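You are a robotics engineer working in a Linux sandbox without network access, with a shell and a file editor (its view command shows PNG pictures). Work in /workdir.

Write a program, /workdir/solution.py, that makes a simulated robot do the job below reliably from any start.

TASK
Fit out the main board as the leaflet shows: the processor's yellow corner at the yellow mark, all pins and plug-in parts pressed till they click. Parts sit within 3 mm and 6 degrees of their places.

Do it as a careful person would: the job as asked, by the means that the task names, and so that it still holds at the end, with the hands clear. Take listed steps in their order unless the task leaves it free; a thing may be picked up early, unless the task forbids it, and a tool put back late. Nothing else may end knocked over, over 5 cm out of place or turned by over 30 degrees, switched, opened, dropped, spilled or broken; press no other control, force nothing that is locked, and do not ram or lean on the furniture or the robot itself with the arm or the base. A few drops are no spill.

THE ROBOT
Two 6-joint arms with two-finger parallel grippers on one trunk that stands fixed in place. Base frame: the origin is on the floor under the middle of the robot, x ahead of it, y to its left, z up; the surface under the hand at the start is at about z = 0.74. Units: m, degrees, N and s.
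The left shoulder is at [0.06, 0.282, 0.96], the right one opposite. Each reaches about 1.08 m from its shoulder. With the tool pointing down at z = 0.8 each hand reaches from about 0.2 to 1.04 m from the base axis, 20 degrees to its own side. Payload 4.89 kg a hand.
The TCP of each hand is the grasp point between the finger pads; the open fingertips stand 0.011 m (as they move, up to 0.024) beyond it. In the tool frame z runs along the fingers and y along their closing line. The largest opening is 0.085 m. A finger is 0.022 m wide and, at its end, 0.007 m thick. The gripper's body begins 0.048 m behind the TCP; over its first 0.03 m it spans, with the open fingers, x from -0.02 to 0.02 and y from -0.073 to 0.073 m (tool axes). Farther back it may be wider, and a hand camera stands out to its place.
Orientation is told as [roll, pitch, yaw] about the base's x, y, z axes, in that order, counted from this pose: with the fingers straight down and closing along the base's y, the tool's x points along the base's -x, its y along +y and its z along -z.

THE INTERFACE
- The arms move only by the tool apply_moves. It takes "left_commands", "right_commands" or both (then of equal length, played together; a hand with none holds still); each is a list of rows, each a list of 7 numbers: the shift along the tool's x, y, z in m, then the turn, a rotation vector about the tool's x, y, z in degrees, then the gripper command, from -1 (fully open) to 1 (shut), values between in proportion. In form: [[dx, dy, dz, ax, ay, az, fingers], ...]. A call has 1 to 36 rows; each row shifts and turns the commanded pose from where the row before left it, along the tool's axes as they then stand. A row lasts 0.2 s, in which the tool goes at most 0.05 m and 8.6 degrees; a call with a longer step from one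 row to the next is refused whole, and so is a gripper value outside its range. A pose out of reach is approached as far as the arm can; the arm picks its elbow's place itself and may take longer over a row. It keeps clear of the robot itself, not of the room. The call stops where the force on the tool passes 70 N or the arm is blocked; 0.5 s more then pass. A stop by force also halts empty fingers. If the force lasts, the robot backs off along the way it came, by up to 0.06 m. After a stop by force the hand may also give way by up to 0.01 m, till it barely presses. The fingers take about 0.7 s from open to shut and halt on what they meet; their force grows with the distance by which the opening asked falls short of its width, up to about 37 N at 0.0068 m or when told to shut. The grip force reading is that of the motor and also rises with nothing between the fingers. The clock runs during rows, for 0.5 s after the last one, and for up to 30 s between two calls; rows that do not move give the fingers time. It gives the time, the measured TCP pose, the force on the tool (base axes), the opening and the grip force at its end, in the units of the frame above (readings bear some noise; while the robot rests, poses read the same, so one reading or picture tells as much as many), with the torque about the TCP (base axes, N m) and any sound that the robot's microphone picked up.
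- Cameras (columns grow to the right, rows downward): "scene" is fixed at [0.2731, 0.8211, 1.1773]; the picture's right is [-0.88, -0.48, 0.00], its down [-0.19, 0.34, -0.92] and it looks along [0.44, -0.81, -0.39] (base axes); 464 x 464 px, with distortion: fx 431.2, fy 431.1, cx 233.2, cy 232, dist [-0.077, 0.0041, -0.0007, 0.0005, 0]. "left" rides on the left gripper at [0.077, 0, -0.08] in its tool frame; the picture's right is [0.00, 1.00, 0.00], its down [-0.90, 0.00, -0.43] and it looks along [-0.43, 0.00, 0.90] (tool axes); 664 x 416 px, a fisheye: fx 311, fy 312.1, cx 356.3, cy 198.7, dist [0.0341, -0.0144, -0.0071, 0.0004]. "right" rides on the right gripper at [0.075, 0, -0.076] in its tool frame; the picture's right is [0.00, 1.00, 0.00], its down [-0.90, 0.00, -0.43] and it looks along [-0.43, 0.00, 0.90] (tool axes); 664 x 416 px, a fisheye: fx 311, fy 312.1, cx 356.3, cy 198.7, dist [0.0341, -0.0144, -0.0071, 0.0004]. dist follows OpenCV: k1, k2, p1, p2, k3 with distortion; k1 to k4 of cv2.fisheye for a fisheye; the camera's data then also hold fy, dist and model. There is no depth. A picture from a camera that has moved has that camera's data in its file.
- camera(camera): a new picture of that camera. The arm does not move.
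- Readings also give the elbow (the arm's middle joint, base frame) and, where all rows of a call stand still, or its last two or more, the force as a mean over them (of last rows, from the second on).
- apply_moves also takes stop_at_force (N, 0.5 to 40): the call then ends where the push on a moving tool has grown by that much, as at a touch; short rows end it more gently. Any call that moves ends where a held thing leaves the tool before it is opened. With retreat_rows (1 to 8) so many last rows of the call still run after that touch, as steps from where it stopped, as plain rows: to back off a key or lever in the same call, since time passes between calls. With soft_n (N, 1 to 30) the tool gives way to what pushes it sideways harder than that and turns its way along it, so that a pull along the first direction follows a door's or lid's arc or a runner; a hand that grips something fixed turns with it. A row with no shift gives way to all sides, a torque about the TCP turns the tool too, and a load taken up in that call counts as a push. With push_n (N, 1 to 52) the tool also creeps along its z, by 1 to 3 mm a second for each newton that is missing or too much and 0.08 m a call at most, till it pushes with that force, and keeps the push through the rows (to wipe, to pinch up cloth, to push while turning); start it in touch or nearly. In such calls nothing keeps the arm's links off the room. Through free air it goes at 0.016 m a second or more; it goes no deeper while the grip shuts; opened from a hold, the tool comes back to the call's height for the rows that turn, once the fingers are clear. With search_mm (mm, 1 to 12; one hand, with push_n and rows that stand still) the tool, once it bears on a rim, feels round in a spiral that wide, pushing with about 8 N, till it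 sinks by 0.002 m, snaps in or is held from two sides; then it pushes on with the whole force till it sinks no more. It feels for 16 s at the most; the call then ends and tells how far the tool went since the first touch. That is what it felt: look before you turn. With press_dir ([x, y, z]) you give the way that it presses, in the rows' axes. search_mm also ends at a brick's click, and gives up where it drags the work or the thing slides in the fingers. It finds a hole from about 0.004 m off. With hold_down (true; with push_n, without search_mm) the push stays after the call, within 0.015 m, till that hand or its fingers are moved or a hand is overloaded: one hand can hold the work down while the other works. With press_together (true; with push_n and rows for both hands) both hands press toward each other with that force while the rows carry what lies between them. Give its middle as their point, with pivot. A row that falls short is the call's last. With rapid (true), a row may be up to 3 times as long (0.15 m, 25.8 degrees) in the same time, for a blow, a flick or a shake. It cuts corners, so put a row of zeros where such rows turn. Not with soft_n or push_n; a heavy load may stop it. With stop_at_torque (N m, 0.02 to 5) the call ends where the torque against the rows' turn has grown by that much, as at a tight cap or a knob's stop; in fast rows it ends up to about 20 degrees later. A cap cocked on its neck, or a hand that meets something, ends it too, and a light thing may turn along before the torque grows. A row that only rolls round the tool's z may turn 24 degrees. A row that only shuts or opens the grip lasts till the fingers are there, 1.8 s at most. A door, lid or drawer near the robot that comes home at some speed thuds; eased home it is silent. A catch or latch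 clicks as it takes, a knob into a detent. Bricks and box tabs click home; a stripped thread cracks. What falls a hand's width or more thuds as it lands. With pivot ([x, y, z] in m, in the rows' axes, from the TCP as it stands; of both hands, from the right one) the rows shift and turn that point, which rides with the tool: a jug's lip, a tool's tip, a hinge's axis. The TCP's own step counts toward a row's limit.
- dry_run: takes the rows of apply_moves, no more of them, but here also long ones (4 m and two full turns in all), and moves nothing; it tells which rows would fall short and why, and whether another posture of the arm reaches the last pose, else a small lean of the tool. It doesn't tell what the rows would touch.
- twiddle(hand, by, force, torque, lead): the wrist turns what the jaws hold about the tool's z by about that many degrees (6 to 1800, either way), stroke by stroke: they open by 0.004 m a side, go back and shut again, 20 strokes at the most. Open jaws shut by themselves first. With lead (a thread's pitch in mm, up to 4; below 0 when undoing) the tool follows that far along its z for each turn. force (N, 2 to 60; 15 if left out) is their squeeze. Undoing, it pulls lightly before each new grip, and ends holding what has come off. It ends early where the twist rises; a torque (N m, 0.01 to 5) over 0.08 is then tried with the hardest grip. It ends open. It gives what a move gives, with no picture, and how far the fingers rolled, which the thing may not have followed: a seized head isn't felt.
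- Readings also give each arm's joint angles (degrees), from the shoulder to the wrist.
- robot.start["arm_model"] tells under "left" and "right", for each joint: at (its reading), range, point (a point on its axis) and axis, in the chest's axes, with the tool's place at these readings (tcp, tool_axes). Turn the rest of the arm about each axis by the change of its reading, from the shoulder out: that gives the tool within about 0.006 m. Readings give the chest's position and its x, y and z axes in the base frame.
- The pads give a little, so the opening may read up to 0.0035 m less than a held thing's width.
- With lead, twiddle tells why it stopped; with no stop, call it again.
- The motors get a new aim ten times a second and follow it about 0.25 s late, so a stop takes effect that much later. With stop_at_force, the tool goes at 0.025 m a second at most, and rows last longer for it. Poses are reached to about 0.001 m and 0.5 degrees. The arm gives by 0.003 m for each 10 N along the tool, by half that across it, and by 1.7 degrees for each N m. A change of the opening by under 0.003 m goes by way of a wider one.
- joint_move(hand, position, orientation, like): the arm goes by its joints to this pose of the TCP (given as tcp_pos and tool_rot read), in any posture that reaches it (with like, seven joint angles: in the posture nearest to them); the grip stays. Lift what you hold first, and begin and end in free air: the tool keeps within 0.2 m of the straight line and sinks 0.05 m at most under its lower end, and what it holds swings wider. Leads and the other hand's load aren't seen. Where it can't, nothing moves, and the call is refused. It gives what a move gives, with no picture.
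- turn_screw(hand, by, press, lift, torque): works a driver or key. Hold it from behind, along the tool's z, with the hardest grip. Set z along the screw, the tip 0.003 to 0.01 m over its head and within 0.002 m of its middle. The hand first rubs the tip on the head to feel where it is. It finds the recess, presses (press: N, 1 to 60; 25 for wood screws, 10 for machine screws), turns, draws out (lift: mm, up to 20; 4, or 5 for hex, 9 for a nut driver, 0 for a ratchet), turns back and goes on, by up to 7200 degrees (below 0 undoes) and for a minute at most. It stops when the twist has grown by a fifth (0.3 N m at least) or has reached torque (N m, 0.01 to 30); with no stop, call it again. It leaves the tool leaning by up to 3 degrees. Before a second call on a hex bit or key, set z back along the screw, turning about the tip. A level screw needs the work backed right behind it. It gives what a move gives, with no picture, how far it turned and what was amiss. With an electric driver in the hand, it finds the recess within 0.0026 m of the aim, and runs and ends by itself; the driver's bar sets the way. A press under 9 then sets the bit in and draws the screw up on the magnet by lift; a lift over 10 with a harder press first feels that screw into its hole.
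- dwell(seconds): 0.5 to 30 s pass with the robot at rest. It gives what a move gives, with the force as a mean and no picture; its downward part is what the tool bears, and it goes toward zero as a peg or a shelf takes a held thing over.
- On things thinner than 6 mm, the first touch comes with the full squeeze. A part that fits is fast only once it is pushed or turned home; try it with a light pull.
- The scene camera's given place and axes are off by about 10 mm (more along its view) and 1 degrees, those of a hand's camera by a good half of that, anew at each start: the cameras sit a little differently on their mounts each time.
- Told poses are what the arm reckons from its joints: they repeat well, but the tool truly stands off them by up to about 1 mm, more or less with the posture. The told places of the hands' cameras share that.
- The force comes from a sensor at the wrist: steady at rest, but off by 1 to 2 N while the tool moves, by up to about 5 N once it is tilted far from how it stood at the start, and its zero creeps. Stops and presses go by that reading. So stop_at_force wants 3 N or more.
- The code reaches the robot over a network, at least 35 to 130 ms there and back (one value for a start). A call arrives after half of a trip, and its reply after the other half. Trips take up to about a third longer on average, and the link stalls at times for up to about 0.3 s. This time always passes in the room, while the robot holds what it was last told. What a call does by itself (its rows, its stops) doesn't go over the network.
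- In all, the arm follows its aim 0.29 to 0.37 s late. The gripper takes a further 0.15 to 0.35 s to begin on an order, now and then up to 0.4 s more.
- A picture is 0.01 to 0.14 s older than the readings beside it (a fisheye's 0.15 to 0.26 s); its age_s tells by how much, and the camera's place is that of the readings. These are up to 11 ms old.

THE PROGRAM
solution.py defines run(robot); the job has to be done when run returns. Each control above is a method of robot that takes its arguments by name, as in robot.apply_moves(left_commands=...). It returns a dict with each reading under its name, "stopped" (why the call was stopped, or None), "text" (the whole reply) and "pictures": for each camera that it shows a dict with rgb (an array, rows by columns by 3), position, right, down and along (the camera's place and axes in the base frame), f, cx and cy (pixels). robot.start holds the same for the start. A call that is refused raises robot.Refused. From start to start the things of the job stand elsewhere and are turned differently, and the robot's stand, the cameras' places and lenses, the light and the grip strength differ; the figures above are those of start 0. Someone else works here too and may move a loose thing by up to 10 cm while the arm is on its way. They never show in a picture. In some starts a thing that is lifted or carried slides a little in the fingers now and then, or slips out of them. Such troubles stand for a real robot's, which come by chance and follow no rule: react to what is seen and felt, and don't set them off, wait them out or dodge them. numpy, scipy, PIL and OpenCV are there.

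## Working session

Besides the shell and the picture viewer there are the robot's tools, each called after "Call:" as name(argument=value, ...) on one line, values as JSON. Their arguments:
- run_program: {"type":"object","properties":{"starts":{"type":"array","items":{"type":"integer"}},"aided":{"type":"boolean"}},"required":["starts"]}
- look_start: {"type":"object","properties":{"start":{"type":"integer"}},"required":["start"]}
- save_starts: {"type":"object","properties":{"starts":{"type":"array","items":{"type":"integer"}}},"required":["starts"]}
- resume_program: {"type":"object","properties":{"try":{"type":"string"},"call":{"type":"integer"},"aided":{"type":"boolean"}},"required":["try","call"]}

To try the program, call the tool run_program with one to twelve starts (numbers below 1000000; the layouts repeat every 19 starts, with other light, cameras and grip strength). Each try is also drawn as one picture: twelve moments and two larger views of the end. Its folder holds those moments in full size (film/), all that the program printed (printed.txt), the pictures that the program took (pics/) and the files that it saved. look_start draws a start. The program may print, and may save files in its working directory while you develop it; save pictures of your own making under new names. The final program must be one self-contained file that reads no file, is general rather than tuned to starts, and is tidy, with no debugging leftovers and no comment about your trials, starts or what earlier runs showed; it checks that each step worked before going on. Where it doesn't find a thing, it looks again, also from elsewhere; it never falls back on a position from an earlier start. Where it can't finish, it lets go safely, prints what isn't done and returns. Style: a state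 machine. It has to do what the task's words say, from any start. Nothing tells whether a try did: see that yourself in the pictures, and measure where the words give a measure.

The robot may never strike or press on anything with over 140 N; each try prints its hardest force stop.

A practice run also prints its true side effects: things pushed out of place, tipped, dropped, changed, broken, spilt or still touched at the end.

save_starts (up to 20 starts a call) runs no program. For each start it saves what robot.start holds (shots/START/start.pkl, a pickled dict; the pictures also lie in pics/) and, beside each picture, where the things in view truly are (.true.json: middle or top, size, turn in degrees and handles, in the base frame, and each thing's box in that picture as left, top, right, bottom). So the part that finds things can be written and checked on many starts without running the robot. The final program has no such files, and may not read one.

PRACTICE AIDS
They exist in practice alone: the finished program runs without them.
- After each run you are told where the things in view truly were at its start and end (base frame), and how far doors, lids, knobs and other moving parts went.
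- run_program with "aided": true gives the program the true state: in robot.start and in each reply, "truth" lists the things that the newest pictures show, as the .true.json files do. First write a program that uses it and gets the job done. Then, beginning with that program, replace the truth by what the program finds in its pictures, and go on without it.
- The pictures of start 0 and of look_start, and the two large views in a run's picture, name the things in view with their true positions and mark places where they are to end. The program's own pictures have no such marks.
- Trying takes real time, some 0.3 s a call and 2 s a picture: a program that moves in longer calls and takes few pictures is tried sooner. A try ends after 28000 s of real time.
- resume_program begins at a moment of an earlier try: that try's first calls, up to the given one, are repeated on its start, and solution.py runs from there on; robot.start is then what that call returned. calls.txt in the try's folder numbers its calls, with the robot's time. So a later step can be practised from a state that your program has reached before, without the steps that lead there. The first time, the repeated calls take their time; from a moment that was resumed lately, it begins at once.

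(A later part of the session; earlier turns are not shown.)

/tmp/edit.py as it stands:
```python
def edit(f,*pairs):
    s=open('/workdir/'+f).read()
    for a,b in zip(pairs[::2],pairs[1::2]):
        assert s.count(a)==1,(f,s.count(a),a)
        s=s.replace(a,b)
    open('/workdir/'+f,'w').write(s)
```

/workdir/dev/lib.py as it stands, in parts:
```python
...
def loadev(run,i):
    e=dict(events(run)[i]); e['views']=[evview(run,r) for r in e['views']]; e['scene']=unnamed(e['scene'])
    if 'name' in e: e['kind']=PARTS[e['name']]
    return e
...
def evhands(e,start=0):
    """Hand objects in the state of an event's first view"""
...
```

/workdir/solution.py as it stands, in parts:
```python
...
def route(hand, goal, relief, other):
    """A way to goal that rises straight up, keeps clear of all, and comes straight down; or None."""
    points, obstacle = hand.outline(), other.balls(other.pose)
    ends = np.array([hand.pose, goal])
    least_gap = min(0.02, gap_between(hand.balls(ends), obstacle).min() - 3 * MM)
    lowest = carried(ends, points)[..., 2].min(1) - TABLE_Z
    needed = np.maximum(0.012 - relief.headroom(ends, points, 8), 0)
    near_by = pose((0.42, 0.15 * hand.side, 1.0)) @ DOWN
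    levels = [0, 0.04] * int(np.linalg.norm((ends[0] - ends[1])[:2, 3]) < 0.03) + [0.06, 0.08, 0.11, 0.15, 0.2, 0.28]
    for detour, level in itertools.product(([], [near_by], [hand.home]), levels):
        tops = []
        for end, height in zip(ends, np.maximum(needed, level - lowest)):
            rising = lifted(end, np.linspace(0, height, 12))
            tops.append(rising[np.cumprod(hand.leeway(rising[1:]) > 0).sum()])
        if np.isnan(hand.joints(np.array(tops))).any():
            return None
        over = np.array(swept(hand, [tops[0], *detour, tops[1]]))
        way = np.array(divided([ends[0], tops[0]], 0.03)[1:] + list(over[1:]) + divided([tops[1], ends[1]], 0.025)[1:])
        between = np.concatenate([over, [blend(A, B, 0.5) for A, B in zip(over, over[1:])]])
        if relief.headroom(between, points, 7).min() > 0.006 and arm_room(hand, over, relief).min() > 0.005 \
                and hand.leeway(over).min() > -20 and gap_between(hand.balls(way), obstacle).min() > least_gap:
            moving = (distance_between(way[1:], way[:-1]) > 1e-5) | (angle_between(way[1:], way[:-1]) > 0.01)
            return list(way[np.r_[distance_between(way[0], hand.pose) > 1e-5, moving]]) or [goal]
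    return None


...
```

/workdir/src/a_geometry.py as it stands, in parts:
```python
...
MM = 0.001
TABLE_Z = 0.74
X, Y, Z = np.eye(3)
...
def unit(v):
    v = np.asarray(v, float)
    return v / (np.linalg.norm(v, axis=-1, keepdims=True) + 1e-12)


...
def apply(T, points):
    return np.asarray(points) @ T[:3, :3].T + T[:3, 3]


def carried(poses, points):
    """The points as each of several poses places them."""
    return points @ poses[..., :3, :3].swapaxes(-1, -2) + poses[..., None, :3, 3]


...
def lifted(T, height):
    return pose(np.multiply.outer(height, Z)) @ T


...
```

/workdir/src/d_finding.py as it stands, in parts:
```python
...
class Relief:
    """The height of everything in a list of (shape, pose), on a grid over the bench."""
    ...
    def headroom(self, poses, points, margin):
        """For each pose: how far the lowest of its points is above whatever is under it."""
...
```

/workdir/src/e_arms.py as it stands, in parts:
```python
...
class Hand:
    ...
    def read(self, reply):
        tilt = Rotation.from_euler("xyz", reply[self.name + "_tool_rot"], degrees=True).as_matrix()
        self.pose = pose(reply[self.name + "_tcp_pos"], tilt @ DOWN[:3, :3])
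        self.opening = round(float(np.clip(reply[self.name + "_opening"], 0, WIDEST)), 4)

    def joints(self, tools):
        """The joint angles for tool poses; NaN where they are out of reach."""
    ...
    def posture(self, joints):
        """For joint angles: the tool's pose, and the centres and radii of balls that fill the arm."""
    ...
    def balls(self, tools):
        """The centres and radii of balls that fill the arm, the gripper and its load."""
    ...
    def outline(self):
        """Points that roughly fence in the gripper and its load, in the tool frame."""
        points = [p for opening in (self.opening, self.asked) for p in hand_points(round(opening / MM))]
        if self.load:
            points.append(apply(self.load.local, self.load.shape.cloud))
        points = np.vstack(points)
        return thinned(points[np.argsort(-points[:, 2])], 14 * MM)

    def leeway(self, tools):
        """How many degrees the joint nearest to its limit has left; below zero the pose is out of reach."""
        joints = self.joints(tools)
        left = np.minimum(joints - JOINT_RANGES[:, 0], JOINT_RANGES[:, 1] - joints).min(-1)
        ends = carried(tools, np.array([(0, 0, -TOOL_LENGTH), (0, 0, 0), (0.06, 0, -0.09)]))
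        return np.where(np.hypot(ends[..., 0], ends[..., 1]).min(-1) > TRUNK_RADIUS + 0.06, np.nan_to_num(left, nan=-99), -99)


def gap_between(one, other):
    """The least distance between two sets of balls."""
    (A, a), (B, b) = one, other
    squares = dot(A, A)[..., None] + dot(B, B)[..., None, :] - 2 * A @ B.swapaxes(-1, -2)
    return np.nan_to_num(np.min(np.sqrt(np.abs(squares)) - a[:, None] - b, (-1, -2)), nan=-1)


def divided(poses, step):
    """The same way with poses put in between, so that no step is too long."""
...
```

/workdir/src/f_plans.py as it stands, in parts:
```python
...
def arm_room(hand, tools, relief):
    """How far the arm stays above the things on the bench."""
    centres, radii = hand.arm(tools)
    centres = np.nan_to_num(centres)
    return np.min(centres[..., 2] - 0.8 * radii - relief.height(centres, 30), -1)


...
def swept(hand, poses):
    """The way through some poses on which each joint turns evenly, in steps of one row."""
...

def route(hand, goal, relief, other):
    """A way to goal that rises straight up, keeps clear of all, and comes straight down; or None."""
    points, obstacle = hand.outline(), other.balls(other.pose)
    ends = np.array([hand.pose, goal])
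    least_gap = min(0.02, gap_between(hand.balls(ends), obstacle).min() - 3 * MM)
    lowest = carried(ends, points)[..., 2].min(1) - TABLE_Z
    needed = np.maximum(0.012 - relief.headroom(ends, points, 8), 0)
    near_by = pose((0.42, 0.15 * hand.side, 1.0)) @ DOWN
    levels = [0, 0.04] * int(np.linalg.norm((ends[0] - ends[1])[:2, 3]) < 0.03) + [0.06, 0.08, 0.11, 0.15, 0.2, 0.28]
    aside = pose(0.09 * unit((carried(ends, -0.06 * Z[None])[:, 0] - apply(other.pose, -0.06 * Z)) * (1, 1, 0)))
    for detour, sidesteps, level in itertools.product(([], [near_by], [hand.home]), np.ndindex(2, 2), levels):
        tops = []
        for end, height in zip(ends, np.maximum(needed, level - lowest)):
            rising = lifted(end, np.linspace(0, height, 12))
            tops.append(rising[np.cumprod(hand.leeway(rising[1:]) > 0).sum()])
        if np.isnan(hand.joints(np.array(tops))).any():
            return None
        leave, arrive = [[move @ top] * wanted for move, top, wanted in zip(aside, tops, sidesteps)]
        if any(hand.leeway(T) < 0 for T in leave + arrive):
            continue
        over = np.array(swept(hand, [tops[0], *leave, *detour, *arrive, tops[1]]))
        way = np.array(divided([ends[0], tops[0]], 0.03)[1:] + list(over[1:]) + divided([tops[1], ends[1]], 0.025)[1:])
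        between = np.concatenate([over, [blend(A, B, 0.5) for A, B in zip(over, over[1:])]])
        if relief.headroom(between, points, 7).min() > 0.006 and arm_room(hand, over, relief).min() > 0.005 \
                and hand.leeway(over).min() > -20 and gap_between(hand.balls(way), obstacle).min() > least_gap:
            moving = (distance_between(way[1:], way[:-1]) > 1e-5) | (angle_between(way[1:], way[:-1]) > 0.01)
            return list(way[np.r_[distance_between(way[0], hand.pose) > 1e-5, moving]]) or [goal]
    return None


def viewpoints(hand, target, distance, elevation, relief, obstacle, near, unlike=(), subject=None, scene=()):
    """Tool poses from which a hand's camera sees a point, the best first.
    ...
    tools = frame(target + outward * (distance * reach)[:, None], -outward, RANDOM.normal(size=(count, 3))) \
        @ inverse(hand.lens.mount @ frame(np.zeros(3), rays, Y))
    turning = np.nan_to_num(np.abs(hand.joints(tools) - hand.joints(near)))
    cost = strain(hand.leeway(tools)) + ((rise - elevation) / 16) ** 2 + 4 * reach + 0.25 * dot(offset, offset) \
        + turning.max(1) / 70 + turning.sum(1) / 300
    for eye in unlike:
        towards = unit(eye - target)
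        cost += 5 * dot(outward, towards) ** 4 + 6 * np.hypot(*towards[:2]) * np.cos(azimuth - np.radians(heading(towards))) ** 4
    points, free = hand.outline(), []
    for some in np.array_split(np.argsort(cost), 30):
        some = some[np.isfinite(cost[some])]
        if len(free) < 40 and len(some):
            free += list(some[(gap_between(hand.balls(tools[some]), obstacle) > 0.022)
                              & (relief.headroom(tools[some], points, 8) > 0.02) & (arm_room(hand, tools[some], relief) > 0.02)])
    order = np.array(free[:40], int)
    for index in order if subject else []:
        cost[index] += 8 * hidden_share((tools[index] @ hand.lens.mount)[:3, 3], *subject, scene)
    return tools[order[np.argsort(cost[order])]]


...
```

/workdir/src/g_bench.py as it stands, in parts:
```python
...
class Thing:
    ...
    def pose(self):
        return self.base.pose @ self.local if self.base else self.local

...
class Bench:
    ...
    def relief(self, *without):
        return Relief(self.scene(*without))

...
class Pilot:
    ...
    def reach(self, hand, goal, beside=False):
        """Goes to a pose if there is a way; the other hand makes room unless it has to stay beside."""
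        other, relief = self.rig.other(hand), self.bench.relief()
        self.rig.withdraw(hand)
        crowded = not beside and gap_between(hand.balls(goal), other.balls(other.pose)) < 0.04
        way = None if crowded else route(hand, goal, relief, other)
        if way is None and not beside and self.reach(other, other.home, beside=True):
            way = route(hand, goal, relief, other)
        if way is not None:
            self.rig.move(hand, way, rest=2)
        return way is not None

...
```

```bash
cd /workdir; cat src/c_vision.py; cat /tmp/t1.py; sed -n 1,50p src/b_things.py
```

```text
# ---------------------------------------------------------------- pictures

OPPONENT = np.array([[0.2, 0.2, 0.2], [0.8, -0.8, 0.0], [0.4, 0.4, -0.8]], np.float32)


class Lens:
    """A hand's fisheye camera: its intrinsics and its pose in the tool frame."""

    def __init__(self, picture, tool):
        self.focus = np.array([picture["f"], picture["fy"]])
        self.centre = np.array([picture["cx"], picture["cy"]])
        self.bend = [float(k) for k in picture["dist"]]
        self.size = np.array(picture["rgb"].shape[1::-1])
        self.told = inverse(tool) @ frame(picture["position"], picture["along"], picture["down"])
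        self.mount = self.told.copy()

    def pixels(self, points):
        radius = np.hypot(points[..., 0], points[..., 1]) + 1e-12
        angle = np.arctan2(radius, points[..., 2])
        scale = angle * self.stretch(angle) / radius
        return np.stack([points[..., k] * scale * float(self.focus[k]) + float(self.centre[k]) for k in (0, 1)], -1)

    def stretch(self, angle):
        square = np.minimum(angle, 1.4) ** 2
        return 1 + square * (self.bend[0] + square * (self.bend[1] + square * (self.bend[2] + square * self.bend[3])))

    def rays(self, pixels):
        flat = (pixels - self.centre) / self.focus
        bent = angle = np.hypot(flat[..., 0], flat[..., 1]) + 1e-12
        for _ in range(5):
            angle = bent / self.stretch(angle)
        return np.concatenate([flat * (np.sin(angle) / bent)[..., None], np.cos(angle)[..., None]], -1)

    def shows(self, pixels, margin=3):
        return np.all((pixels > margin) & (pixels < self.size - 1 - margin), -1) \
            & (np.linalg.norm((pixels - self.centre) / self.focus, axis=-1) < 1.06)


def sample(image, pixels):
    rows = pixels.reshape(-1, 2).astype(np.float32)
    padded = np.resize(rows, (-(-max(len(rows), 1) // 1024), 1024, 2))
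    values = cv2.remap(image, padded, None, cv2.INTER_LINEAR, borderMode=cv2.BORDER_REPLICATE)
    return values.reshape((-1,) + image.shape[2:])[:len(rows)].reshape(pixels.shape[:-1] + image.shape[2:])


class View:
    """A picture with the pose and the opening of the hand that took it."""

    def __init__(self, rgb, lens, tool, opening, others=()):
        self.rgb, self.lens, self.tool, self.opening, self.others = rgb, lens, tool, opening, list(others)

    @property
    def place(self):
        return self.tool @ self.lens.mount

    @property
    def eye(self):
        return self.place[:3, 3]

    @property
    def hands(self):
        """The grippers and their loads, as a list of (shape, pose)."""
        return [(hand_shape(self.opening), self.tool)] + self.others

    def pixels(self, points):
        return self.lens.pixels(apply(inverse(self.place), points))

    def rays(self, pixels):
        return self.lens.rays(pixels) @ self.place[:3, :3].T

    def opponent(self):
        smooth = cv2.GaussianBlur(self.rgb.astype(np.float32), (0, 0), 0.6)
        return cv2.transform(smooth, OPPONENT)


def trace(scene, eye, rays):
    """What the rays meet in a list of (shape, pose): depth, index in the list (or -1), colour and normal."""
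    depth, which = np.full(len(rays), np.inf), np.full(len(rays), -1)
    colour, normal = np.full(len(rays), COLOUR_INDEX["any"]), np.zeros((len(rays), 3))
    for index, (shape, T) in enumerate(scene):
        to_middle = apply(T, shape.middle) - eye
        near = np.nonzero(to_middle @ to_middle - np.maximum(rays @ to_middle, 0) ** 2 < shape.radius ** 2)[0]
        if len(near):
            reach, owner, facing = shape.cast(apply(inverse(T), eye), rays[near] @ T[:3, :3])
            nearer = reach < depth[near]
            near = near[nearer]
            depth[near], which[near] = reach[nearer], index
            colour[near], normal[near] = shape.colours[owner[nearer]], facing[nearer] @ T[:3, :3].T
    return depth, which, colour, normal


class Edges:
    """The visible edges of a shape in one view, each point with the steps in colour found across it."""

    def __init__(self, view, shape, T, around, reach):
        eye = view.eye
        points, along = shape.outline_from(apply(inverse(T), eye))
        points, along = apply(T, points), along @ T[:3, :3].T
        pixels = view.pixels(points)
        run = view.pixels(points + along * 1e-4) - pixels
        distance = np.linalg.norm(points - eye, axis=1)
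        extent = np.linalg.norm(run, axis=1) * 1e4
        keep = view.lens.shows(pixels) & (extent * distance > 0.3 * view.lens.focus[0])
        points, pixels, distance, extent = points[keep], pixels[keep], distance[keep], extent[keep]
        across = unit(run[keep])[:, ::-1] * (1, -1)

        offsets = np.array([-1.6, -0.45, 0.45, 1.6])[:, None, None]
        found = trace([(shape, T)] + around, eye, view.rays(pixels + offsets * across).reshape(-1, 3))
        depth, which, colour, normal = [a.reshape((4, len(points)) + a.shape[1:]) for a in found]
        colour = COLOURS[colour]
        own = (which == 0) & (np.abs(depth - distance) < 0.02 * distance)
        hidden = np.any(depth < distance * 0.97, 0) | np.any((which > 0) & (depth < distance - 0.5 * MM), 0)
        contrast = (colour[2] - colour[1]) @ OPPONENT.T
        pale = np.minimum(colour[1], colour[2]).min(1) > 100
        strong = (np.linalg.norm(contrast, axis=1) > 28) & ~pale
        crease = (np.sum(normal[1] * normal[2], 1) < 0.7) | ~(own[1] & own[2])
        plain = np.all(colour[0] == colour[1], 1) & np.all(colour[3] == colour[2], 1)
        keep = (own[1] | own[2]) & ~hidden & (strong | crease)
        inner = own[1] & own[2] & np.all(colour[1] == colour[2], 1)
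        weight = np.where(inner, 0.3, 1.0) * np.where(plain, 1.0, 0.3) * np.minimum(1, extent * shape.step / 3)

        self.view = view
        self.points = apply(inverse(T), points[keep])
        self.pixels, self.across, self.weight = pixels[keep], across[keep], weight[keep]
        self.find_steps(unit(contrast[keep]), strong[keep], reach)

    def find_steps(self, contrast, strong, reach):
        offsets = np.arange(-reach - 1, reach + 1.01, 0.5)
        line = self.pixels[:, None] + offsets[:, None] * self.across[:, None]
        side = self.across[:, None, ::-1] * (1, -1)
        image = self.view.opponent()
        profile = (sample(image, line - side) + sample(image, line) + sample(image, line + side)) / 3
        slope = profile[:, 2:] - profile[:, :-2]
        size, signed = np.linalg.norm(slope, axis=2), np.einsum("nkc,nc->nk", slope, contrast)
        size = np.where(strong[:, None], np.where(signed > 0, np.sqrt(size * np.abs(signed)), 0), size)
        before, here, after = size[:, :-2], size[:, 1:-1], size[:, 2:]
        peak = (here > before) & (here >= after)
        exact = offsets[2:-2] + 0.25 * (after - before) / np.maximum(2 * here - before - after, 1e-6)
        best = np.argsort(-here * peak, axis=1)[:, :4]
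        height = np.take_along_axis(here * peak, best, 1)
        self.steps = np.clip(np.take_along_axis(exact, best, 1), -reach - 1, reach + 1)
        self.trust = height ** 2 / (height ** 2 + 4.0 ** 2 + (0.4 * height[:, :1]) ** 2)

    def pull(self, T, spread):
        """For the shape at T: its points, how each moves in the picture, its miss in pixels, and its match."""
        points = apply(T, self.points)
        nudged = self.view.pixels(points + np.vstack([np.zeros(3), np.eye(3) * 1e-5])[:, None])
        slope = np.sum((nudged[1:] - nudged[0]) * self.across, -1).T / 1e-5
        miss = self.steps - np.sum((nudged[0] - self.pixels) * self.across, 1)[:, None]
        match = self.trust * np.exp(-0.5 * (miss / spread) ** 2)
        return points, slope, np.sum(miss * match ** 2, 1) / (np.sum(match ** 2, 1) + 1e-12), match.max(1)

    def equations(self, T, spread, centre):
        """Normal equations for a twist of the shape about centre."""
        points, slope, miss, match = self.pull(T, spread)
        rows = np.hstack([slope, np.cross(points - centre, slope)])
        weighted = rows * (self.weight * match / (match + 0.3) / spread ** 2)[:, None]
        return weighted.T @ rows, weighted.T @ miss

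    def score(self, T):
        return np.array([np.sum(self.weight * self.pull(T, 0.9)[3]), np.sum(self.weight)])


def spreads(reach):
    return np.geomspace(max(reach / 2, 0.9), max(reach / 6, 0.6), 5)


class Fit:
    """A shape moved from a first guess till its edges lie on those in the views.

    slack holds how far the guess may be off, in mm along and in degrees about the three axes.
    The score is the share of the edges that were found where they should be.
    """

    def __init__(self, shape, guess, views, slack, around=(), reaches=(6, 3, 2), centre=None, axes=np.eye(3)):
        self.pose = guess
        self.centre = apply(guess, shape.middle) if centre is None else centre
        self.basis = np.kron(np.eye(2), axes) * np.r_[np.array(slack[:3]) * MM, np.radians(slack[3:])]
        moved = np.zeros(6)
        for reach in reaches:
            self.edges = [Edges(view, shape, self.pose, [*around, *(hand for hand in view.hands if hand[0] is not shape)],
                                reach) for view in views]
            for spread in spreads(reach):
                matrix, vector = self.equations(spread, self.centre + self.basis[:3] @ moved)
                self.doubt = np.linalg.inv(self.basis.T @ matrix @ self.basis + np.eye(6))
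                moved += self.doubt @ (self.basis.T @ vector - moved)
                self.pose = twisted(guess, self.basis @ moved, self.centre)
        self.matched, self.seen = sum(e.score(self.pose) for e in self.edges)
        self.score = self.matched / (self.seen + 5)

    def equations(self, spread, centre):
        terms = [e.equations(self.pose, spread, centre) for e in self.edges]
        return [0.3 * sum(column) for column in zip(*terms)]


def skew(v):
    return np.cross(np.eye(3), v)


def twist_between(A, B, centre):
    """The twist about centre that takes A to B."""
    step = B @ inverse(A)
    return np.r_[apply(step, centre) - centre, rotation_vector(step)]


def rough_mount(lens, views):
    """Sets the lens on its mount by the dark faces of the open fingers, which stand out in a blend of pictures."""
    mixed = copy.copy(views[0])
    mixed.rgb, mixed.others = np.sort([v.rgb for v in views], axis=0)[-3:].mean(0), []
    light = cv2.GaussianBlur(np.log(mixed.rgb.mean(2) + 10).astype(np.float32), (0, 0), 1.5)
    half, tip = mixed.opening / MM / 2, finger_reach(mixed.opening) / MM
    pairs = [((-9, y, tip - z), (-13.5, y, tip - z)) for y in (-half, half) for z in range(6, 36, 4)] \
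        + [((x, y, tip - 2), (x, y, tip + 2.5)) for y in (-half, half) for x in range(-6, 7, 2)] \
        + [((9, y, tip - z), (9, y * (1 + 4 / half), tip - z + 1.5)) for y in (-half, half) for z in range(6, 36, 6)]
    seen = apply(inverse(lens.told), np.array(pairs) * MM)
    offsets = np.mgrid[-15:15.1:1.0, -15:15.1:1.0, -32:32.1:2.0].reshape(3, -1).T * MM
    contrast = [np.minimum(np.diff(sample(light, lens.pixels(seen - some[:, None, None]))), 0.6).mean((1, 2))
                for some in np.array_split(offsets, 30)]
    lens.mount = lens.told @ pose(offsets[np.concatenate(contrast).argmax()])
    fingers = Fit(hand_shape(mixed.opening), mixed.tool, [mixed], (2, 2, 3, 0.3, 0.3, 0.3), reaches=(4, 3, 2),
                  centre=mixed.eye)
    lens.mount = inverse(fingers.pose) @ mixed.place
    return fingers.score


def fine_mount(lens, views, board):
    """Sets the lens on its mount so that the fingers and the board agree in all views; gives the board's pose."""
    play = np.diag(np.r_[[0.3 * MM] * 3, np.radians([0.05] * 3)] ** 2)
    for reaches in ((8, 4, 2), (3, 2)):
        centre = board[:3, 3]
        known = np.r_[[10 * MM] * 3, np.radians([0.5] * 3), [0.3 * MM + 0.01] * 3, np.radians([0.05, 0.05, 5])] ** -2
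        matrix, vector = np.diag(known), np.zeros(12)
        vector[:6] = known[:6] * twist_between(lens.mount, lens.told, np.zeros(3))
        vector[9:11] = known[9:11] * np.cross(board[:3, 2], Z)[:2]
        for view in views:
            R, tcp = view.tool[:3, :3], view.tool[:3, 3]
            sightings = [(Fit(hand_shape(view.opening), view.tool, [view], (1, 1, 1, 0.3, 0.3, 0.3), reaches=reaches[1:],
                              centre=tcp), view.tool, tcp, 0),
                         (Fit(BOARD, board, [view], (3, 3, 3, 0.6, 0.6, 1), reaches=reaches), board, centre, 1)]
            for found, expected, about, on_board in sightings:
                if found.score > 0.3:
                    H, g = found.equations(0.6, about)
                    g = g + H @ twist_between(expected, found.pose, about)
                    soften = np.linalg.inv(np.eye(6) + H @ play * (1 if on_board else 0.2))
                    J = np.hstack([-np.block([[R, -skew(about - tcp) @ R], [0 * R, R]]), on_board * np.eye(6)])
                    matrix, vector = matrix + J.T @ soften @ H @ J, vector + J.T @ soften @ g
        change = np.linalg.solve(matrix, vector)
        lens.mount = twisted(lens.mount, change[:6], np.zeros(3))
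        board = twisted(board, change[6:], centre)
    return board
exec(open('/workdir/dev/lib.py').read())
e=loadev('013_start12',2); a,b=evhands(e); relief=Relief(e['scene'])
print(a.name,a.pose[:3,3],a.joints(a.pose),b.pose[:3,3],b.joints(b.pose),b.opening)
target=e['pose'][:3,3]-0.006*Z
for far in (1,1.3,1.7):
    t0=time.time(); tools=viewpoints(b,target,0.15*far,33,relief,a.balls(a.pose),b.pose,[e['views'][0].eye]); print(far,len(tools),time.time()-t0)
    for T in tools[:8]:
        eye=(T@b.lens.mount)[:3,3]-target; t0=time.time()
        print('  ',eye*1e3,b.joints(T).round(),'%.3f'%gap_between(b.balls(T),a.balls(a.pose)),route(b,T,relief,a) is not None,'%.2f'%(time.time()-t0))


# ---------------------------------------------------------------- what the things look like

PALETTE = {
    "black": (39, 37, 35), "dark": (15, 15, 15), "white": (168, 165, 152), "silver": (135, 130, 124),
    "grey": (84, 84, 84), "frame": (48, 49, 48), "green": (41, 75, 50), "blue": (51, 68, 113),
    "gold": (130, 95, 30), "yellow": (155, 128, 36), "red": (135, 45, 42), "orange": (135, 75, 32),
    "teal": (47, 98, 94), "purple": (86, 57, 109), "pad": (108, 108, 106), "rubber": (33, 33, 32),
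    "slate": (62, 61, 58), "brass": (70, 48, 18), "pink": (150, 80, 100), "lime": (75, 110, 45), "sky": (55, 95, 130), "any": (110, 110, 110),
    "table": (170, 168, 150), "blue mat": (63, 82, 105), "green mat": (60, 81, 66), "grey mat": (118, 123, 116),
}
# How much brighter and how much darker a surface may look, as natural logarithms.
SHADING = {"silver": (0.3, 0.6), "gold": (0.35, 0.6), "slate": (0.4, 0.3), "brass": (0.4, 0.35), "black": (0.35, 0.5), "white": (0.2, 0.35), "grey": (0.15, 0.4),
           "table": (0.12, 0.35), "blue mat": (0.15, 0.4), "green mat": (0.12, 0.4), "grey mat": (0.15, 0.4)}
COLOURS = np.array(list(PALETTE.values()), float)
COLOUR_INDEX = {name: index for index, name in enumerate(PALETTE)}
PAINT = 0.05


def finger_reach(opening):
    """How far the fingertips stand beyond the TCP."""
    return (np.sqrt(57.5 ** 2 - (opening / MM / 2 - 5.7) ** 2) - 33.0) * MM


@functools.lru_cache(maxsize=64)
def hand_shape(opening):
    """The gripper with its camera and wrist, in the tool frame."""
    half, tip = opening / MM / 2, finger_reach(opening) / MM
    root, knuckle = np.array([13.2, -77.5]), np.array([half + 7.5, tip - 44.5])
    swing = np.radians(heading(knuckle - root) - 49.94 - 6.7)
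    crank = np.array([30.6, -83.5])
    crank_end, heel = crank + 31.7 * np.array([np.cos(swing), np.sin(swing)]), knuckle + (18, -6.5)

    def pad(near, far, colour):
        outline = [(-11, tip - 37.4), (11, tip - 37.4), (11, tip - 3.9), (9.9, tip - 1.2), (7.2, tip - 0.1),
                   (-7.2, tip - 0.1), (-9.9, tip - 1.2), (-11, tip - 3.9)]
        return Solid(outline, (half + near, half + far), colour, "y")

    finger = [pad(-0.1, 1.2, "rubber"), pad(1.2, 6.3, "pad"),
              block(15, (half + 6.3, half + 13.8), (tip - 45, tip - 6.3), "black", False),
              link(root, knuckle, 6.5, (-17.7, 17.7), "black", "x"),
              link(root, root + (knuckle - root) * 0.58, 6.8, (-19.7, 19.7), "black", "x"),
              link(crank_end, heel, 6.5, (-13.7, 13.7), "black", "x"),
              link(knuckle, heel, 6.5, (-7.5, 7.5), "black", "x"),
              link(crank, crank_end, 8.5, (-7, 7), "black", "x")]
    palm = [(-19, -48), (19, -48), (43, -80), (38, -102), (-38, -102), (-43, -80)]
    body = [Solid(palm, (-14.7, 14.7), "black", "x", sharp=False),
            rod((0, 0), 80, (-290, -101), "black", sharp=False),
            block((-57, -29), 42, (-122, -82), "black", False)]
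```

```bash
cd /workdir; cat > /tmp/t2.py <<'E'
exec(open('/workdir/dev/lib.py').read())
e=loadev('013_start12',2); a,b=evhands(e); relief=Relief(e['scene'])
print(a.name,a.pose[:3,3],a.joints(a.pose).round(),b.pose[:3,3],b.joints(b.pose).round(),b.opening)
target=e['pose'][:3,3]-0.006*Z
tools=viewpoints(b,target,0.15,33,relief,a.balls(a.pose),b.pose,[e['views'][0].eye])
hand,other=b,a
for goal in tools[:4]:
    points, obstacle = hand.outline(), other.balls(other.pose)
    ends = np.array([hand.pose, goal])
    least_gap = min(0.02, gap_between(hand.balls(ends), obstacle).min() - 3 * MM)
    lowest = carried(ends, points)[..., 2].min(1) - TABLE_Z
    needed = np.maximum(0.012 - relief.headroom(ends, points, 8), 0)
    print('goal',goal[:3,3],hand.joints(goal).round(),'least',least_gap,lowest,needed)
    for level in (0.06,0.11,0.2,0.28):
        tops = []
        for end, height in zip(ends, np.maximum(needed, level - lowest)):
            rising = lifted(end, np.linspace(0, height, 12))
            tops.append(rising[np.cumprod(hand.leeway(rising[1:]) > 0).sum()])
        over = np.array(swept(hand, tops))
        way = np.array(divided([ends[0], tops[0]], 0.03)[1:] + list(over[1:]) + divided([tops[1], ends[1]], 0.025)[1:])
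        g=gap_between(hand.balls(way), obstacle)
        print('   ',level,'head %.3f arm %.3f leeway %.1f gap %.3f at %d/%d'%(relief.headroom(over, points, 7).min(),arm_room(hand, over, relief).min(),hand.leeway(over).min(),g.min(),g.argmin(),len(g)))
    A,ra=hand.balls(way[g.argmin()]); B,rb=obstacle
    d=np.linalg.norm(A[:,None]-B,axis=2)-ra[:,None]-rb; i,j=np.unravel_index(d.argmin(),d.shape); print('    balls',i,j,A[i],B[j])
E
python3 /tmp/t2.py; cat dev/lib.py | sed -n 1,40p
```

```text
left [0.59 0.02 0.83] [ 26.  35.  93. 128.  90. 117.] [ 0.42 -0.5   1.  ] [-34. -18. 126. 108.  90. -33.] 0.0205
goal [0.52 0.07 0.79] [ 50.  46.  97. 156. 135. -64.] least 0.02 [0.24 0.02] [0. 0.]
    0.06 head 0.058 arm 0.135 leeway 21.9 gap -0.079 at 15/21
    0.11 head 0.105 arm 0.168 leeway 21.9 gap -0.081 at 15/23
    0.2 head 0.190 arm 0.168 leeway 21.9 gap -0.085 at 15/26
    0.28 head 0.268 arm 0.168 leeway 20.2 gap -0.068 at 20/30
    balls 25 18 [0.47 0.1  1.06] [0.48 0.07 1.07]
goal [0.49 0.05 0.8 ] [ 52.  50. 109. 195. 140. -79.] least 0.02 [0.24 0.03] [0. 0.]
    0.06 head 0.060 arm 0.102 leeway 21.9 gap -0.037 at 14/21
    0.11 head 0.110 arm 0.152 leeway 21.9 gap -0.028 at 15/23
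    0.2 head 0.200 arm 0.168 leeway 21.9 gap -0.035 at 17/26
    0.28 head 0.276 arm 0.168 leeway 20.2 gap -0.068 at 19/31
    balls 29 18 [0.49 0.06 1.08] [0.48 0.07 1.07]
goal [0.51 0.04 0.79] [ 48.  52. 113. 213. 129. -85.] least 0.02 [0.24 0.02] [0. 0.]
    0.06 head 0.060 arm 0.081 leeway 21.9 gap -0.031 at 16/21
    0.11 head 0.109 arm 0.131 leeway 21.9 gap -0.034 at 15/23
    0.2 head 0.191 arm 0.168 leeway 21.9 gap -0.028 at 17/27
    0.28 head 0.265 arm 0.168 leeway 20.2 gap -0.070 at 20/31
    balls 29 17 [0.5  0.05 1.06] [0.5  0.06 1.07]
goal [0.52 0.06 0.8 ] [ 48.  53. 109. 210. 131. -96.] least 0.02 [0.24 0.03] [0. 0.]
    0.06 head 0.057 arm 0.077 leeway 21.9 gap -0.047 at 17/22
    0.11 head 0.101 arm 0.127 leeway 21.9 gap -0.049 at 17/24
    0.2 head 0.184 arm 0.168 leeway 21.9 gap -0.045 at 17/27
    0.28 head 0.259 arm 0.168 leeway 20.2 gap -0.074 at 21/32
    balls 25 18 [0.45 0.06 1.07] [0.48 0.07 1.07]
import glob,os,pickle,sys,json,time
os.environ.setdefault('OPENBLAS_NUM_THREADS','1')
for _f in sorted(glob.glob('/workdir/src/[a-y]_*.py')): exec(compile(open(_f).read(),_f,'exec'))
np.set_printoptions(precision=2,suppress=True,linewidth=170)
def told_place(p): return frame(p['position'],p['along'],p['down'])
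def toolpose(st,h): return pose(st[h+'_tcp_pos'],Rotation.from_euler('xyz',st[h+'_tool_rot'],degrees=True).as_matrix()@DOWN[:3,:3])
def mklens(start,h):
    if isinstance(start,int): start=pickle.load(open(f'/workdir/shots/{start}/start.pkl','rb'))
    return Lens(start['pictures'][h],toolpose(start,h))
def save(f,im): cv2.imwrite('/workdir/v/'+f,im[...,::-1] if im.ndim==3 else im)
def tile(ims,cols):
    h=max(i.shape[0] for i in ims); w=max(i.shape[1] for i in ims); M=np.zeros(((len(ims)+cols-1)//cols*h,cols*w,3),np.uint8)
    for k,i in enumerate(ims): M[k//cols*h:k//cols*h+i.shape[0],k%cols*w:k%cols*w+i.shape[1]]=i
    return M
def draw(view,items,centre=None,half=None,size=480,gam=0.7,around=(),box=None,text=''):
    if box is None:
        c=view.pixels(np.array(centre)); r=half/np.linalg.norm(centre-view.eye)*view.lens.focus[0]; box=(c[0]-r,c[1]-r,c[0]+r,c[1]+r)
    s=size/(box[2]-box[0]); H=int((box[3]-box[1])*s)
    im=cv2.warpAffine(view.rgb,np.array([[s,0,-s*box[0]],[0,s,-s*box[1]]]),(size,H),flags=cv2.INTER_CUBIC)
    im=(255*(im/255.)**gam).astype(np.uint8)
    for shape,T in items:
        ar=[a for a in list(around)+view.hands if a[0] is not shape]
        e=Edges(view,shape,T,ar,2); m=e.pull(T,0.9)[3]
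        for p,a,w,k in zip(e.pixels,e.across,e.weight,m):
            t=np.array([a[1],-a[0]])*min(0.8,4/s); q=[tuple(np.round(((p+d)-box[:2])*s*16).astype(int)) for d in (-t,t)]
            cv2.line(im,q[0],q[1],(0,255,0) if k>0.4 else (255,0,255),1,cv2.LINE_AA,4)
    cv2.putText(im,text,(3,14),0,0.5,(255,255,0),1)
    return im
def show6(T): return np.r_[T[:3,3]*1e3,np.degrees(rotation_vector(T))]
def logviews(run,start):
    L=pickle.load(open(f'/workdir/runs/{run}/log.pkl','rb')); lens={h:mklens(start,h) for h in('left','right')}; V=[]
    for r in L:
        (h,p),=r['pictures'].items(); v=View(p['rgb'],lens[h],r['st'].get('read',told_place(p)@inverse(lens[h].told)),r['st'][h+'_opening']); v.hand=h; v.st=r['st']; V.append(v)
    return V,lens
def baviews(run,start):
    sys.path.insert(0,'/workdir/dev'); import base
    fs,cc,_=pickle.load(open(f'/workdir/runs/{run}/ba.pkl','rb')); lens={h:mklens(start,h) for h in('left','right')}; V=[]
    for f,c in zip(fs,cc):
        if '000_' in f: continue
        h='left' if 'left' in f else 'right'; p=json.load(open('/workdir/'+f[:-4]+'.json')); p['rgb']=c.rgb
```

```bash
cd /workdir; cat dev/edit.py; cat > /tmp/e1.py <<'E'
import sys; sys.path.insert(0,'/workdir/dev')
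from edit import edit
edit('src/f_plans.py',
'def route(hand, goal, relief, other):','def route(hand, goal, relief, other, margin=0.02):',
'least_gap = min(0.02, gap_between','least_gap = min(margin, gap_between',
'''    aside = pose(0.09 * unit((carried(ends, -0.06 * Z[None])[:, 0] - apply(other.pose, -0.06 * Z)) * (1, 1, 0)))
    for detour, sidesteps, level in itertools.product(([], [near_by], [hand.home]), np.ndindex(2, 2), levels):
''','''    for detour, level in itertools.product(([], [near_by], [hand.home]), levels):
''',
'''        leave, arrive = [[move @ top] * wanted for move, top, wanted in zip(aside, tops, sidesteps)]
        if any(hand.leeway(T) < 0 for T in leave + arrive):
            continue
        over = np.array(swept(hand, [tops[0], *leave, *detour, *arrive, tops[1]]))
''','''        over = np.array(swept(hand, [tops[0], *detour, tops[1]]))
''',
'''    points, free = hand.outline(), []
    for some in np.array_split(np.argsort(cost), 30):
        some = some[np.isfinite(cost[some])]
        if len(free) < 40 and len(some):
            free += list(some[(gap_between(hand.balls(tools[some]), obstacle) > 0.022)
                              & (relief.headroom(tools[some], points, 8) > 0.02) & (arm_room(hand, tools[some], relief) > 0.02)])
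''','''    points, free = hand.outline(), []
    for some in np.array_split(np.argsort(cost), 30):
        some = some[np.isfinite(cost[some])]
        if len(free) < 40 and len(some):
            some = some[(relief.headroom(tools[some], points, 8) > 0.02) & (arm_room(hand, tools[some], relief) > 0.02)]
            above = hand.joints(lifted(tools[some], np.clip(TABLE_Z + 0.14 - tools[some, 2, 3], 0, 1)))
            way_home = hand.posture(np.linspace(above, hand.joints(hand.home), 6)[:3])[0]
            free += list(some[gap_between(hand.balls(np.array([tools[some], *way_home])), obstacle).min(0) > 0.022])
''')
edit('src/g_bench.py',
'''        if way is None and not beside and self.reach(other, other.home, beside=True):
            way = route(hand, goal, relief, other)
''','''        if way is None and not beside and self.reach(other, other.home, beside=True):
            way = route(hand, goal, relief, other)
        way = way or route(hand, goal, relief, other, 0.004)
''')
E
python3 /tmp/e1.py; python3 /tmp/t1.py
```

```text
def edit(f,*pairs):
    s=open('/workdir/'+f).read()
    for a,b in zip(pairs[::2],pairs[1::2]):
        assert s.count(a)==1,(f,s.count(a),a)
        s=s.replace(a,b)
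    open('/workdir/'+f,'w').write(s)
left [0.59 0.02 0.83] [ 25.86  34.79  93.25 128.01  90.46 117.06] [ 0.42 -0.5   1.  ] [-33.7  -18.1  126.03 108.13  90.11 -33.5 ] 0.0205
1 40 0.15841412544250488
   [-162.84  -26.16  108.75] [ 29.  36. 134. 221.  98.  92.] 0.035 True 0.03
   [-170.78  -48.64   57.69] [ 24.  50. 133. 246.  88.  72.] 0.034 False 0.09
   [-161.61  -62.24   90.33] [ 14.  53. 134. 247.  62.  97.] 0.035 True 0.01
   [-167.4   -18.04   54.7 ] [ 31.  47. 132. 230. 101.  93.] 0.045 True 0.02
   [154.9  -15.92 126.27] [ 12.  55.  54.  76.  62. 108.] 0.027 True 0.01
   [-161.95  -22.05  112.93] [ 30.  41. 135. 230.  98. 109.] 0.041 True 0.01
   [160.79  -3.21  99.23] [ 16.  58.  48.  73.  76. 129.] 0.029 True 0.01
   [157.85 -88.23  58.75] [  15.   67.   35.   64.   57. -102.] 0.026 True 0.01
1.3 40 0.04580259323120117
   [-177.15  -19.84  100.69] [ 29.  42. 134. 234.  95.  91.] 0.029 True 0.03
   [-196.36  -81.76  122.71] [ 38.  24. 128. 194. 102. -16.] 0.029 False 0.08
   [-179.89  -51.84  101.65] [ 22.  30. 135. 206.  80.  62.] 0.030 True 0.01
   [158.22 -48.43 100.33] [ 8. 61. 50. 61. 57. 98.] 0.043 True 0.01
   [-216.86  -52.08  114.25] [ 35.  24. 134. 203. 104.  42.] 0.048 True 0.01
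   [-199.41  -82.37  141.87] [ 30.  17. 129. 182.  91.   8.] 0.037 True 0.01
   [-197.89  -84.37  134.55] [ 43.  25. 126. 185. 110. -40.] 0.058 True 0.01
   [-177.52  -88.74  134.7 ] [ 23.  20. 133. 193.  86.  31.] 0.027 True 0.02
1.7 40 0.019275426864624023
   [-202.44  -38.46  128.51] [ 29.  23. 132. 197.  90.  49.] 0.033 True 0.02
   [-208.5    -8.3   136.01] [ 40.  23. 128. 192. 113.  57.] 0.033 True 0.03
   [-238.74  -20.45  136.09] [ 42.  22. 131. 198. 113.  46.] 0.060 True 0.01
   [-217.38  -77.12  144.75] [ 50.  28. 125. 187. 125. -43.] 0.073 True 0.01
   [-211.96  -86.95  150.53] [ 27.  15. 135. 193.  87.  21.] 0.050 True 0.01
   [-230.79  -64.47  152.12] [ 50.  25. 125. 189. 127. -16.] 0.038 False 0.09
   [-231.64  -32.27  141.53] [ 35.  18. 134. 188. 101.  62.] 0.066 True 0.01
   [-200.63  -85.9   150.69] [ 25.  16. 135. 191.  87.  33.] 0.043 True 0.01
```

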